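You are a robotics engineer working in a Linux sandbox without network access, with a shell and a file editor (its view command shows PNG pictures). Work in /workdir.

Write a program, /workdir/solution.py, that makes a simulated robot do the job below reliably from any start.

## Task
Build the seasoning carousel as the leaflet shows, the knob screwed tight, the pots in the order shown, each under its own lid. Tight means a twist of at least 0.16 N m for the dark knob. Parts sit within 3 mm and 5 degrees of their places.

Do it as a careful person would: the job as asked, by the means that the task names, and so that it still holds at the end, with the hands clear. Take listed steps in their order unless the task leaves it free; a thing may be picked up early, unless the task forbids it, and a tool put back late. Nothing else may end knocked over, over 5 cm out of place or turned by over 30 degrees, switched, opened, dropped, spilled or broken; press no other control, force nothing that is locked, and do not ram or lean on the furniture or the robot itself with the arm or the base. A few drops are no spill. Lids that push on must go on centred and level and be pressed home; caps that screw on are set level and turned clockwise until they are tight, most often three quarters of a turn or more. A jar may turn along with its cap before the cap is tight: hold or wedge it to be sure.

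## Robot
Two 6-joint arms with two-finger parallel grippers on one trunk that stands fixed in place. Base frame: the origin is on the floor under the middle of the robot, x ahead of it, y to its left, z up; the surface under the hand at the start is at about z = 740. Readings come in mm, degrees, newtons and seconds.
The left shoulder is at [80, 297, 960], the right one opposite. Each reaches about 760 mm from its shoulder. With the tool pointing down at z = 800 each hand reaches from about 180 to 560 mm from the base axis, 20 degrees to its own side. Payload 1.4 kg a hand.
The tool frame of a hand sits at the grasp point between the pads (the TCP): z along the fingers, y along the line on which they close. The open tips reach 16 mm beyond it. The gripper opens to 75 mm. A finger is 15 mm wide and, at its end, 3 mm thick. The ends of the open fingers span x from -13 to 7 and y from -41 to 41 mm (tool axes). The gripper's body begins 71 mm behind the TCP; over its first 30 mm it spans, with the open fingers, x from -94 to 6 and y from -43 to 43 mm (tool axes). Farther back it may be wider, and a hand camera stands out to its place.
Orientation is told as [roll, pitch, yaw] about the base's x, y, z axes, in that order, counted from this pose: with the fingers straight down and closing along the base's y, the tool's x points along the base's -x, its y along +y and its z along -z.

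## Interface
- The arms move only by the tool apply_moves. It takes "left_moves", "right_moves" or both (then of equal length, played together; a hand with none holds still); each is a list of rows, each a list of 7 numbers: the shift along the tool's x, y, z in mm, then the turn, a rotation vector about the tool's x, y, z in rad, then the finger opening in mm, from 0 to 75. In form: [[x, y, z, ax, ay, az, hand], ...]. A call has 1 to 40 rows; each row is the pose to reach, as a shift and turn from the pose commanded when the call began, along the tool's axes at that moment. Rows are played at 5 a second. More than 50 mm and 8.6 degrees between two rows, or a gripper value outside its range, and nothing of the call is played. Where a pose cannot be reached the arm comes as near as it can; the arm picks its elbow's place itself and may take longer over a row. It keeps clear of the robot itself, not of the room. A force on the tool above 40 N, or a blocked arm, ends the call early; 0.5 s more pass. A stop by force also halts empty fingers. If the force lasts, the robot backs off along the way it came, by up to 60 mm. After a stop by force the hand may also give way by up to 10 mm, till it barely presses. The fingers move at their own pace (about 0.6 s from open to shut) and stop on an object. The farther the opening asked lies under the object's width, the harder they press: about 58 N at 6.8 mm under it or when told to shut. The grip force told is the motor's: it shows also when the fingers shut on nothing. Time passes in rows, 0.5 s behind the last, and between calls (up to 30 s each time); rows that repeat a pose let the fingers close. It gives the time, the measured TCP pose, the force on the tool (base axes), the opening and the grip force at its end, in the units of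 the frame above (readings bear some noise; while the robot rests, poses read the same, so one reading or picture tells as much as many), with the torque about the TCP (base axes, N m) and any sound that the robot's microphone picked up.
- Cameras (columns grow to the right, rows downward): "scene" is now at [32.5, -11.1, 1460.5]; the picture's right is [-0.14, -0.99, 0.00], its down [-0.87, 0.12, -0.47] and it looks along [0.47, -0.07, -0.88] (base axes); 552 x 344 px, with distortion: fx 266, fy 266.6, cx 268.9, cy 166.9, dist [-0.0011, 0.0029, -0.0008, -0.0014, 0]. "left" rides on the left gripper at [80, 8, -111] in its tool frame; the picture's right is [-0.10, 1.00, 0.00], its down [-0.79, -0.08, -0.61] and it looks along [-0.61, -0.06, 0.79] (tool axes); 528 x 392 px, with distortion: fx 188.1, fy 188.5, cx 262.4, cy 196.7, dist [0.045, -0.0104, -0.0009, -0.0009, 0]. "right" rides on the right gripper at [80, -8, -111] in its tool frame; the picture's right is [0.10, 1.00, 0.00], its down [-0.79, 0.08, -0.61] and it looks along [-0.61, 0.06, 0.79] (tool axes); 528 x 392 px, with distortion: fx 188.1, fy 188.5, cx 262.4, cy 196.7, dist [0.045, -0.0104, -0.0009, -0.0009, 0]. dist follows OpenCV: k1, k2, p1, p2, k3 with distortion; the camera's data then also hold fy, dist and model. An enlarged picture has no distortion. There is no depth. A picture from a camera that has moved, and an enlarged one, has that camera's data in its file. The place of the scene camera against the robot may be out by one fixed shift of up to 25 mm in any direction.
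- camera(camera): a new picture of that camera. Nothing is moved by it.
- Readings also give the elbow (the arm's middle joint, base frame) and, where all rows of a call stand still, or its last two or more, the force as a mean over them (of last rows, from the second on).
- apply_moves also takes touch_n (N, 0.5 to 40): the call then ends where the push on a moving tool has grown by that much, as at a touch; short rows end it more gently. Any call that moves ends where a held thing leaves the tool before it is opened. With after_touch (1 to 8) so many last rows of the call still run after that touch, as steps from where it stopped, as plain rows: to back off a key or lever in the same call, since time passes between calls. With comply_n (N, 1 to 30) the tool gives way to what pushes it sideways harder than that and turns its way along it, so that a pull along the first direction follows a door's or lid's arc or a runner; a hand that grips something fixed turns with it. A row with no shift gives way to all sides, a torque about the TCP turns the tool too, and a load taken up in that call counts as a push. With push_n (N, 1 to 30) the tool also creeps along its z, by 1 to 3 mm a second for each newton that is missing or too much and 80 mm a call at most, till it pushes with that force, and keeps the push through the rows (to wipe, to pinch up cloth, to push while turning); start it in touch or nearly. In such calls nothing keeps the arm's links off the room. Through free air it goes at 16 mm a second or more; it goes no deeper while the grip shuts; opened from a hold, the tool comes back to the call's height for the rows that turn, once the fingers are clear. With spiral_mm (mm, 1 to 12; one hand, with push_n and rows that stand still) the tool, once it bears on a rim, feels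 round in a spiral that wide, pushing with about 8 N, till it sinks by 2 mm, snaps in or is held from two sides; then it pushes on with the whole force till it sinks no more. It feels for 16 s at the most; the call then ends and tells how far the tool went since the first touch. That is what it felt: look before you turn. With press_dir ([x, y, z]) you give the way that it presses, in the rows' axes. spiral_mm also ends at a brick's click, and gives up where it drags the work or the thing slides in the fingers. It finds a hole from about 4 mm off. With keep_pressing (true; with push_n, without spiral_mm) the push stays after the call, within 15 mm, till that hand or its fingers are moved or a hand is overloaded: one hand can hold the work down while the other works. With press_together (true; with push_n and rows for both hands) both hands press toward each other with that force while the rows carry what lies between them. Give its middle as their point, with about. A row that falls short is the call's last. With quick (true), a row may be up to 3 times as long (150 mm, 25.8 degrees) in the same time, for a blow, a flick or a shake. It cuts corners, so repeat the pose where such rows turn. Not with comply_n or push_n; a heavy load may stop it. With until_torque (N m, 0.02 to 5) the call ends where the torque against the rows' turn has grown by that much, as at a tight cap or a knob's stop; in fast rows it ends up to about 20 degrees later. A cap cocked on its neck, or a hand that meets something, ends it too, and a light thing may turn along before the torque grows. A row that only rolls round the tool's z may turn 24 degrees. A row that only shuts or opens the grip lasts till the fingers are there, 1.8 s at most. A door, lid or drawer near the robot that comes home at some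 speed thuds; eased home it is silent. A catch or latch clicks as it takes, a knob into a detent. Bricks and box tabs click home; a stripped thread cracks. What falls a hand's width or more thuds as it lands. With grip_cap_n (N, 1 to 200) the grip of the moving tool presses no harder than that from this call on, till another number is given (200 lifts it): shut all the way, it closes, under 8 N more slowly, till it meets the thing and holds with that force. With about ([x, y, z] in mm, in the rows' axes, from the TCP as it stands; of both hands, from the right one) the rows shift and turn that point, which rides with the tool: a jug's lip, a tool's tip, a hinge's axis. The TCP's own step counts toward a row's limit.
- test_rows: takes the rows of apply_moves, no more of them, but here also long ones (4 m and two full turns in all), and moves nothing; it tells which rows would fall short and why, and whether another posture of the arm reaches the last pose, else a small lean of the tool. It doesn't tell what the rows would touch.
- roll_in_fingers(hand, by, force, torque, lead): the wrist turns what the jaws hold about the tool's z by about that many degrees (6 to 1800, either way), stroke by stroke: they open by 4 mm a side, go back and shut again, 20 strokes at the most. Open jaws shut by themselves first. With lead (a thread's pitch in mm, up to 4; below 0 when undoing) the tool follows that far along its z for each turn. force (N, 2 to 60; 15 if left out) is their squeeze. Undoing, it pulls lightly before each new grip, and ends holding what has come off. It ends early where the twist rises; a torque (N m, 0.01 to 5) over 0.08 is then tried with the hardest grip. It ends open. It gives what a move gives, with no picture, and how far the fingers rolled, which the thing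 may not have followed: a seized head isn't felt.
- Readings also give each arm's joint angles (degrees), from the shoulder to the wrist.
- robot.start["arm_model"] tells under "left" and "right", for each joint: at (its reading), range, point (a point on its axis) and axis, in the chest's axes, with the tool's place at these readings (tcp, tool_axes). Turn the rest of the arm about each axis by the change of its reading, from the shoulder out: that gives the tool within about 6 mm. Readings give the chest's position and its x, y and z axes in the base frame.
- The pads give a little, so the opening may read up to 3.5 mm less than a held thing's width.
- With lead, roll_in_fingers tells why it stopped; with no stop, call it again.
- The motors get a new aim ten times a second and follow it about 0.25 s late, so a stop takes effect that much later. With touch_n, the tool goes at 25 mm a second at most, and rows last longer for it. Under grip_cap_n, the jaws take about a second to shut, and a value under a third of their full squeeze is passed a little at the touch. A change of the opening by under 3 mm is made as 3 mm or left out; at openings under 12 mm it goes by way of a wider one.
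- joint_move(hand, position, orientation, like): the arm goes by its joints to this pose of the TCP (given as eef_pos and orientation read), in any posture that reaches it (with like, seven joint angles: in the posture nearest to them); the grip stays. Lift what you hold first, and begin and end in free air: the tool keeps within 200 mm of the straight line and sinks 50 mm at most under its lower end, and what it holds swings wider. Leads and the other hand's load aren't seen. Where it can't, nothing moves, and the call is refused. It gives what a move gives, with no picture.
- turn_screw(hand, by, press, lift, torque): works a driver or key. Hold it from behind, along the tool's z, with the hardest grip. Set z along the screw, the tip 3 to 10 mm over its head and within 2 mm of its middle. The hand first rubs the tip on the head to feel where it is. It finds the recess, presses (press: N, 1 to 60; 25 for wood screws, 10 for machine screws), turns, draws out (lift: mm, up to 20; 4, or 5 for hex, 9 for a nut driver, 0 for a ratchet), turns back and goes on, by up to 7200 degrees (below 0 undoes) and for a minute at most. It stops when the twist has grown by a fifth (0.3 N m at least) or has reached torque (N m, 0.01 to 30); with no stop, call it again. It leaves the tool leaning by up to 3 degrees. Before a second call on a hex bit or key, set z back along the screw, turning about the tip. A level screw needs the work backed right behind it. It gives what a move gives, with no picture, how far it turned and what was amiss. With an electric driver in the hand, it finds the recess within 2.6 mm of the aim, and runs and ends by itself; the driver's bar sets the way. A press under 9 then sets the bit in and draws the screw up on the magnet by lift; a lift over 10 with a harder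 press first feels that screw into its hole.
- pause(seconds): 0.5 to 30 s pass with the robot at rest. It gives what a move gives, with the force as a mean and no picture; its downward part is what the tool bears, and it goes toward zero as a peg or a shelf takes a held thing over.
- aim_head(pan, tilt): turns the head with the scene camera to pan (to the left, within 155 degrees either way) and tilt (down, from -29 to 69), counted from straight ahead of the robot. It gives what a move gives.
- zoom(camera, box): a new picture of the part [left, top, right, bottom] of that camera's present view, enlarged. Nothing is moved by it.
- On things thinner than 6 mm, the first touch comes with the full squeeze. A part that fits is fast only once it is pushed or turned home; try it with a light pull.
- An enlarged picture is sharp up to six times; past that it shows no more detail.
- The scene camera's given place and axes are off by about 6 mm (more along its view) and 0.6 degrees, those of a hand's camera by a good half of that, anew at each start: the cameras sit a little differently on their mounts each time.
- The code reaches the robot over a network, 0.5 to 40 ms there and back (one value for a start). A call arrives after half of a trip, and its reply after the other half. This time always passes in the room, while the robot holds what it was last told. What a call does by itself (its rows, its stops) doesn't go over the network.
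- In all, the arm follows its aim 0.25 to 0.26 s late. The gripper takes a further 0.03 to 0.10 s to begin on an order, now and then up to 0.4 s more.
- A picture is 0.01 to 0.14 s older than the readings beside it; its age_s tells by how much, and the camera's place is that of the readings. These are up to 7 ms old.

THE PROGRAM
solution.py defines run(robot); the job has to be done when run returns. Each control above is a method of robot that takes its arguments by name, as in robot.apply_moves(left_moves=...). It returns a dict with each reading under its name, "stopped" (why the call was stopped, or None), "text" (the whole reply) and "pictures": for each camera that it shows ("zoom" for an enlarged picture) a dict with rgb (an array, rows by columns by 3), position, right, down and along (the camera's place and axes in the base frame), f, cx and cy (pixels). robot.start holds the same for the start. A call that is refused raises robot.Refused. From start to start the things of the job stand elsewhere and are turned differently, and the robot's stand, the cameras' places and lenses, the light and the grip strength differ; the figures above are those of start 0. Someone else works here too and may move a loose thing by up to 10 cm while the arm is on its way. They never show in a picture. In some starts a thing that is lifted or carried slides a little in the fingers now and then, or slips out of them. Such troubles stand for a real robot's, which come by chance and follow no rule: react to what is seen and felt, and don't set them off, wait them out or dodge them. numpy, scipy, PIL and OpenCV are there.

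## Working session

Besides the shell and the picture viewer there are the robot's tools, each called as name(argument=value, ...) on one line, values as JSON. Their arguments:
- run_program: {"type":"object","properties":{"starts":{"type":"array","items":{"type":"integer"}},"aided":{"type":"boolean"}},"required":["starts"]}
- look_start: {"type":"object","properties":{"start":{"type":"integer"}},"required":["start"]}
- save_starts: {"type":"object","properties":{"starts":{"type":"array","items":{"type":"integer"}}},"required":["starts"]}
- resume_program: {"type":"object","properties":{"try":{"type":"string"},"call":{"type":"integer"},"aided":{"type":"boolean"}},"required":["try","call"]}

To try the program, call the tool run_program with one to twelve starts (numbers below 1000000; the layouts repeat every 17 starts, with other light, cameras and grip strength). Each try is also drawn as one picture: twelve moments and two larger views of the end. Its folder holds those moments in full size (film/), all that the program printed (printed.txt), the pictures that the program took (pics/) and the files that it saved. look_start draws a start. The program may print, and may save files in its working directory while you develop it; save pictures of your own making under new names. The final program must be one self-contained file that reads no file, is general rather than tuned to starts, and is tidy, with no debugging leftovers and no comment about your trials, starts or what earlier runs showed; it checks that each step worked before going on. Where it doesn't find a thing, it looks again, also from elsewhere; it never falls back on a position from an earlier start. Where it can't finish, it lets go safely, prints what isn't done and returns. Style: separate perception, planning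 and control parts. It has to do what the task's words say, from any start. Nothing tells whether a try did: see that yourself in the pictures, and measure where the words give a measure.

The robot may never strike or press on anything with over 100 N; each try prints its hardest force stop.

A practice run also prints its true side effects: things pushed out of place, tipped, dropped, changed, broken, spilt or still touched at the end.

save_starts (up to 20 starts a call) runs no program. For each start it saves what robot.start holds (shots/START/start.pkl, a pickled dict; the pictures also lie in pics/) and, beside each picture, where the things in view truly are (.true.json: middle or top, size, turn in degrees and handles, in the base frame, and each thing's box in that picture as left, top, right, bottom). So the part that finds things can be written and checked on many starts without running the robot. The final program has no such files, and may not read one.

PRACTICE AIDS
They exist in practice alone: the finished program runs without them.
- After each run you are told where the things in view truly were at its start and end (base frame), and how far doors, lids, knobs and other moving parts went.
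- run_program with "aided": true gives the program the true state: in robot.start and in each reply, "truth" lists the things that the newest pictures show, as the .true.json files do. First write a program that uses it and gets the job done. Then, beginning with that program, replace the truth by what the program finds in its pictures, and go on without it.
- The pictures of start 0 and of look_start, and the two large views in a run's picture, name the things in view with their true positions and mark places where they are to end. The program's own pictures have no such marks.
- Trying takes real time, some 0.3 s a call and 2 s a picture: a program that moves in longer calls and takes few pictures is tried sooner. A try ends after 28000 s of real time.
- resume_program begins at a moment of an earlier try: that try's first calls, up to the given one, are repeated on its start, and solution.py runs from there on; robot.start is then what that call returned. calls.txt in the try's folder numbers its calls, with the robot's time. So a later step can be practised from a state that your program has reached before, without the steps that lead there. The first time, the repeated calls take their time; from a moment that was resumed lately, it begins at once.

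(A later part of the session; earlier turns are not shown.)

View /workdir/pics/a.png

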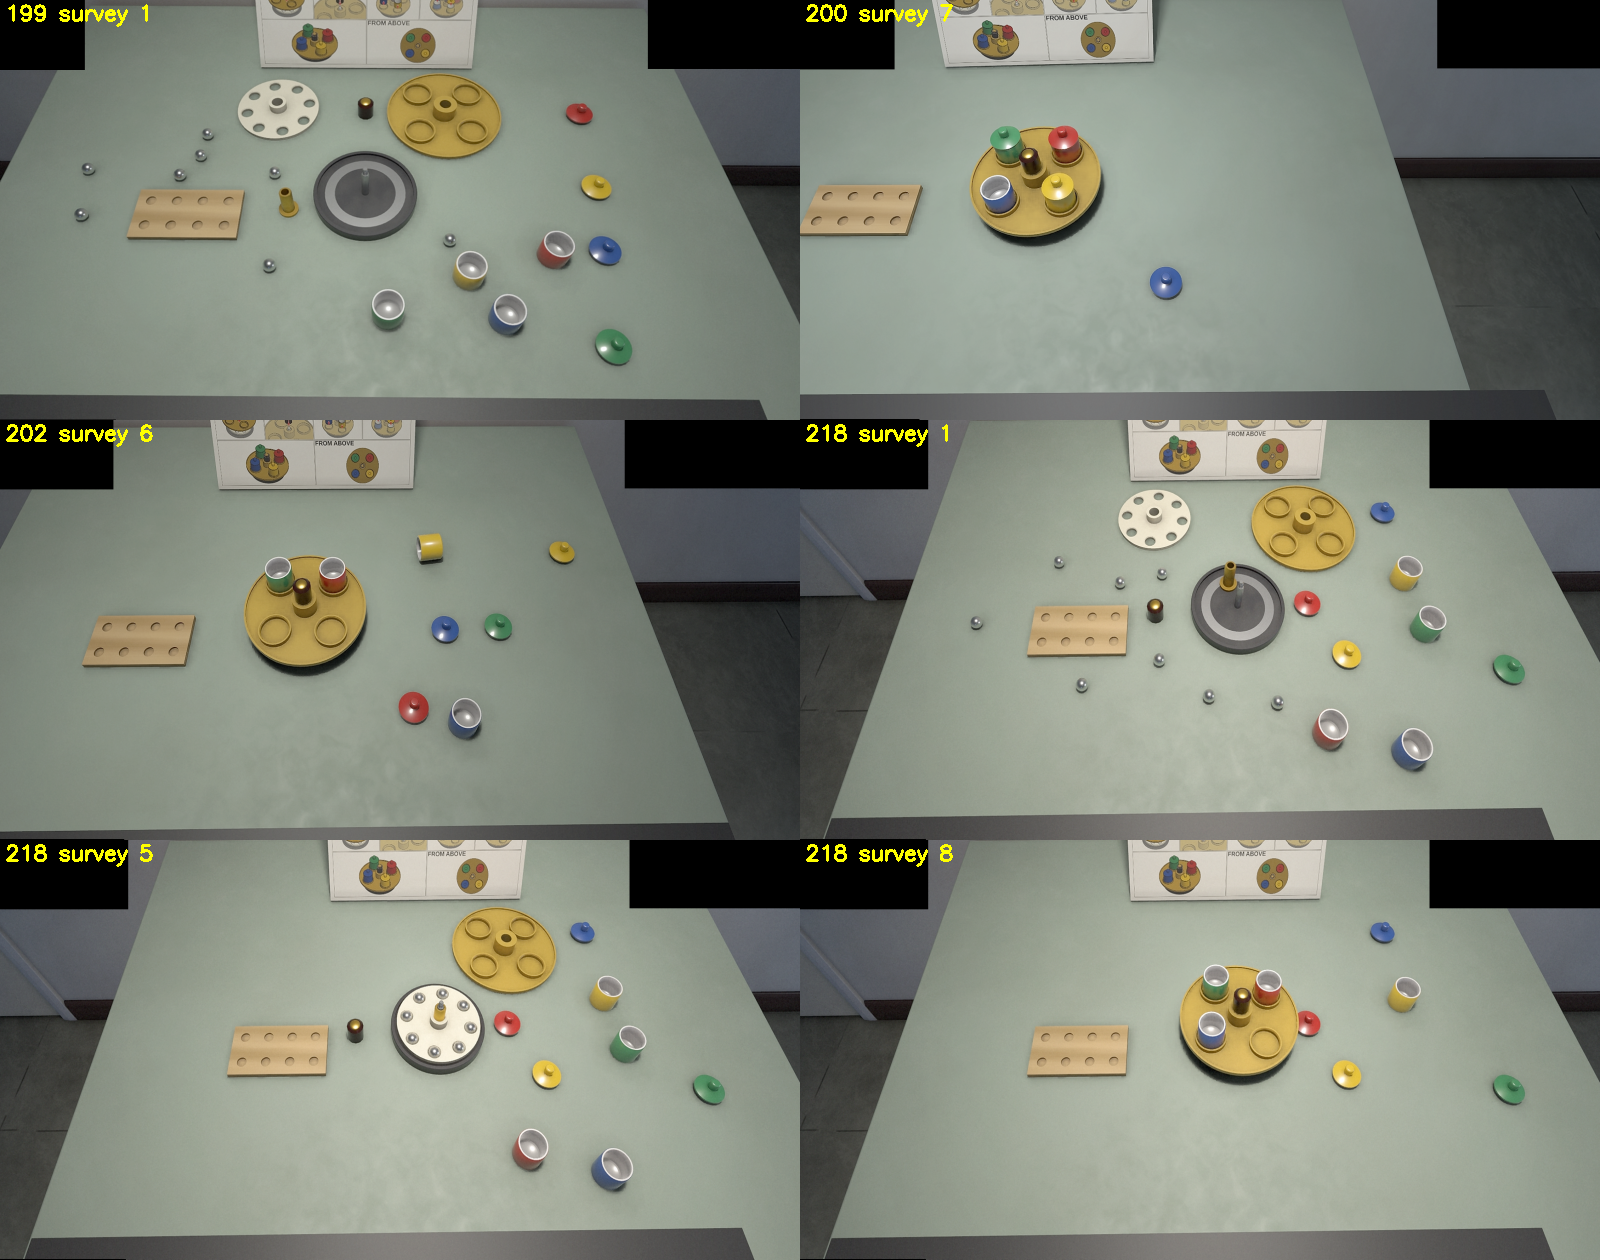

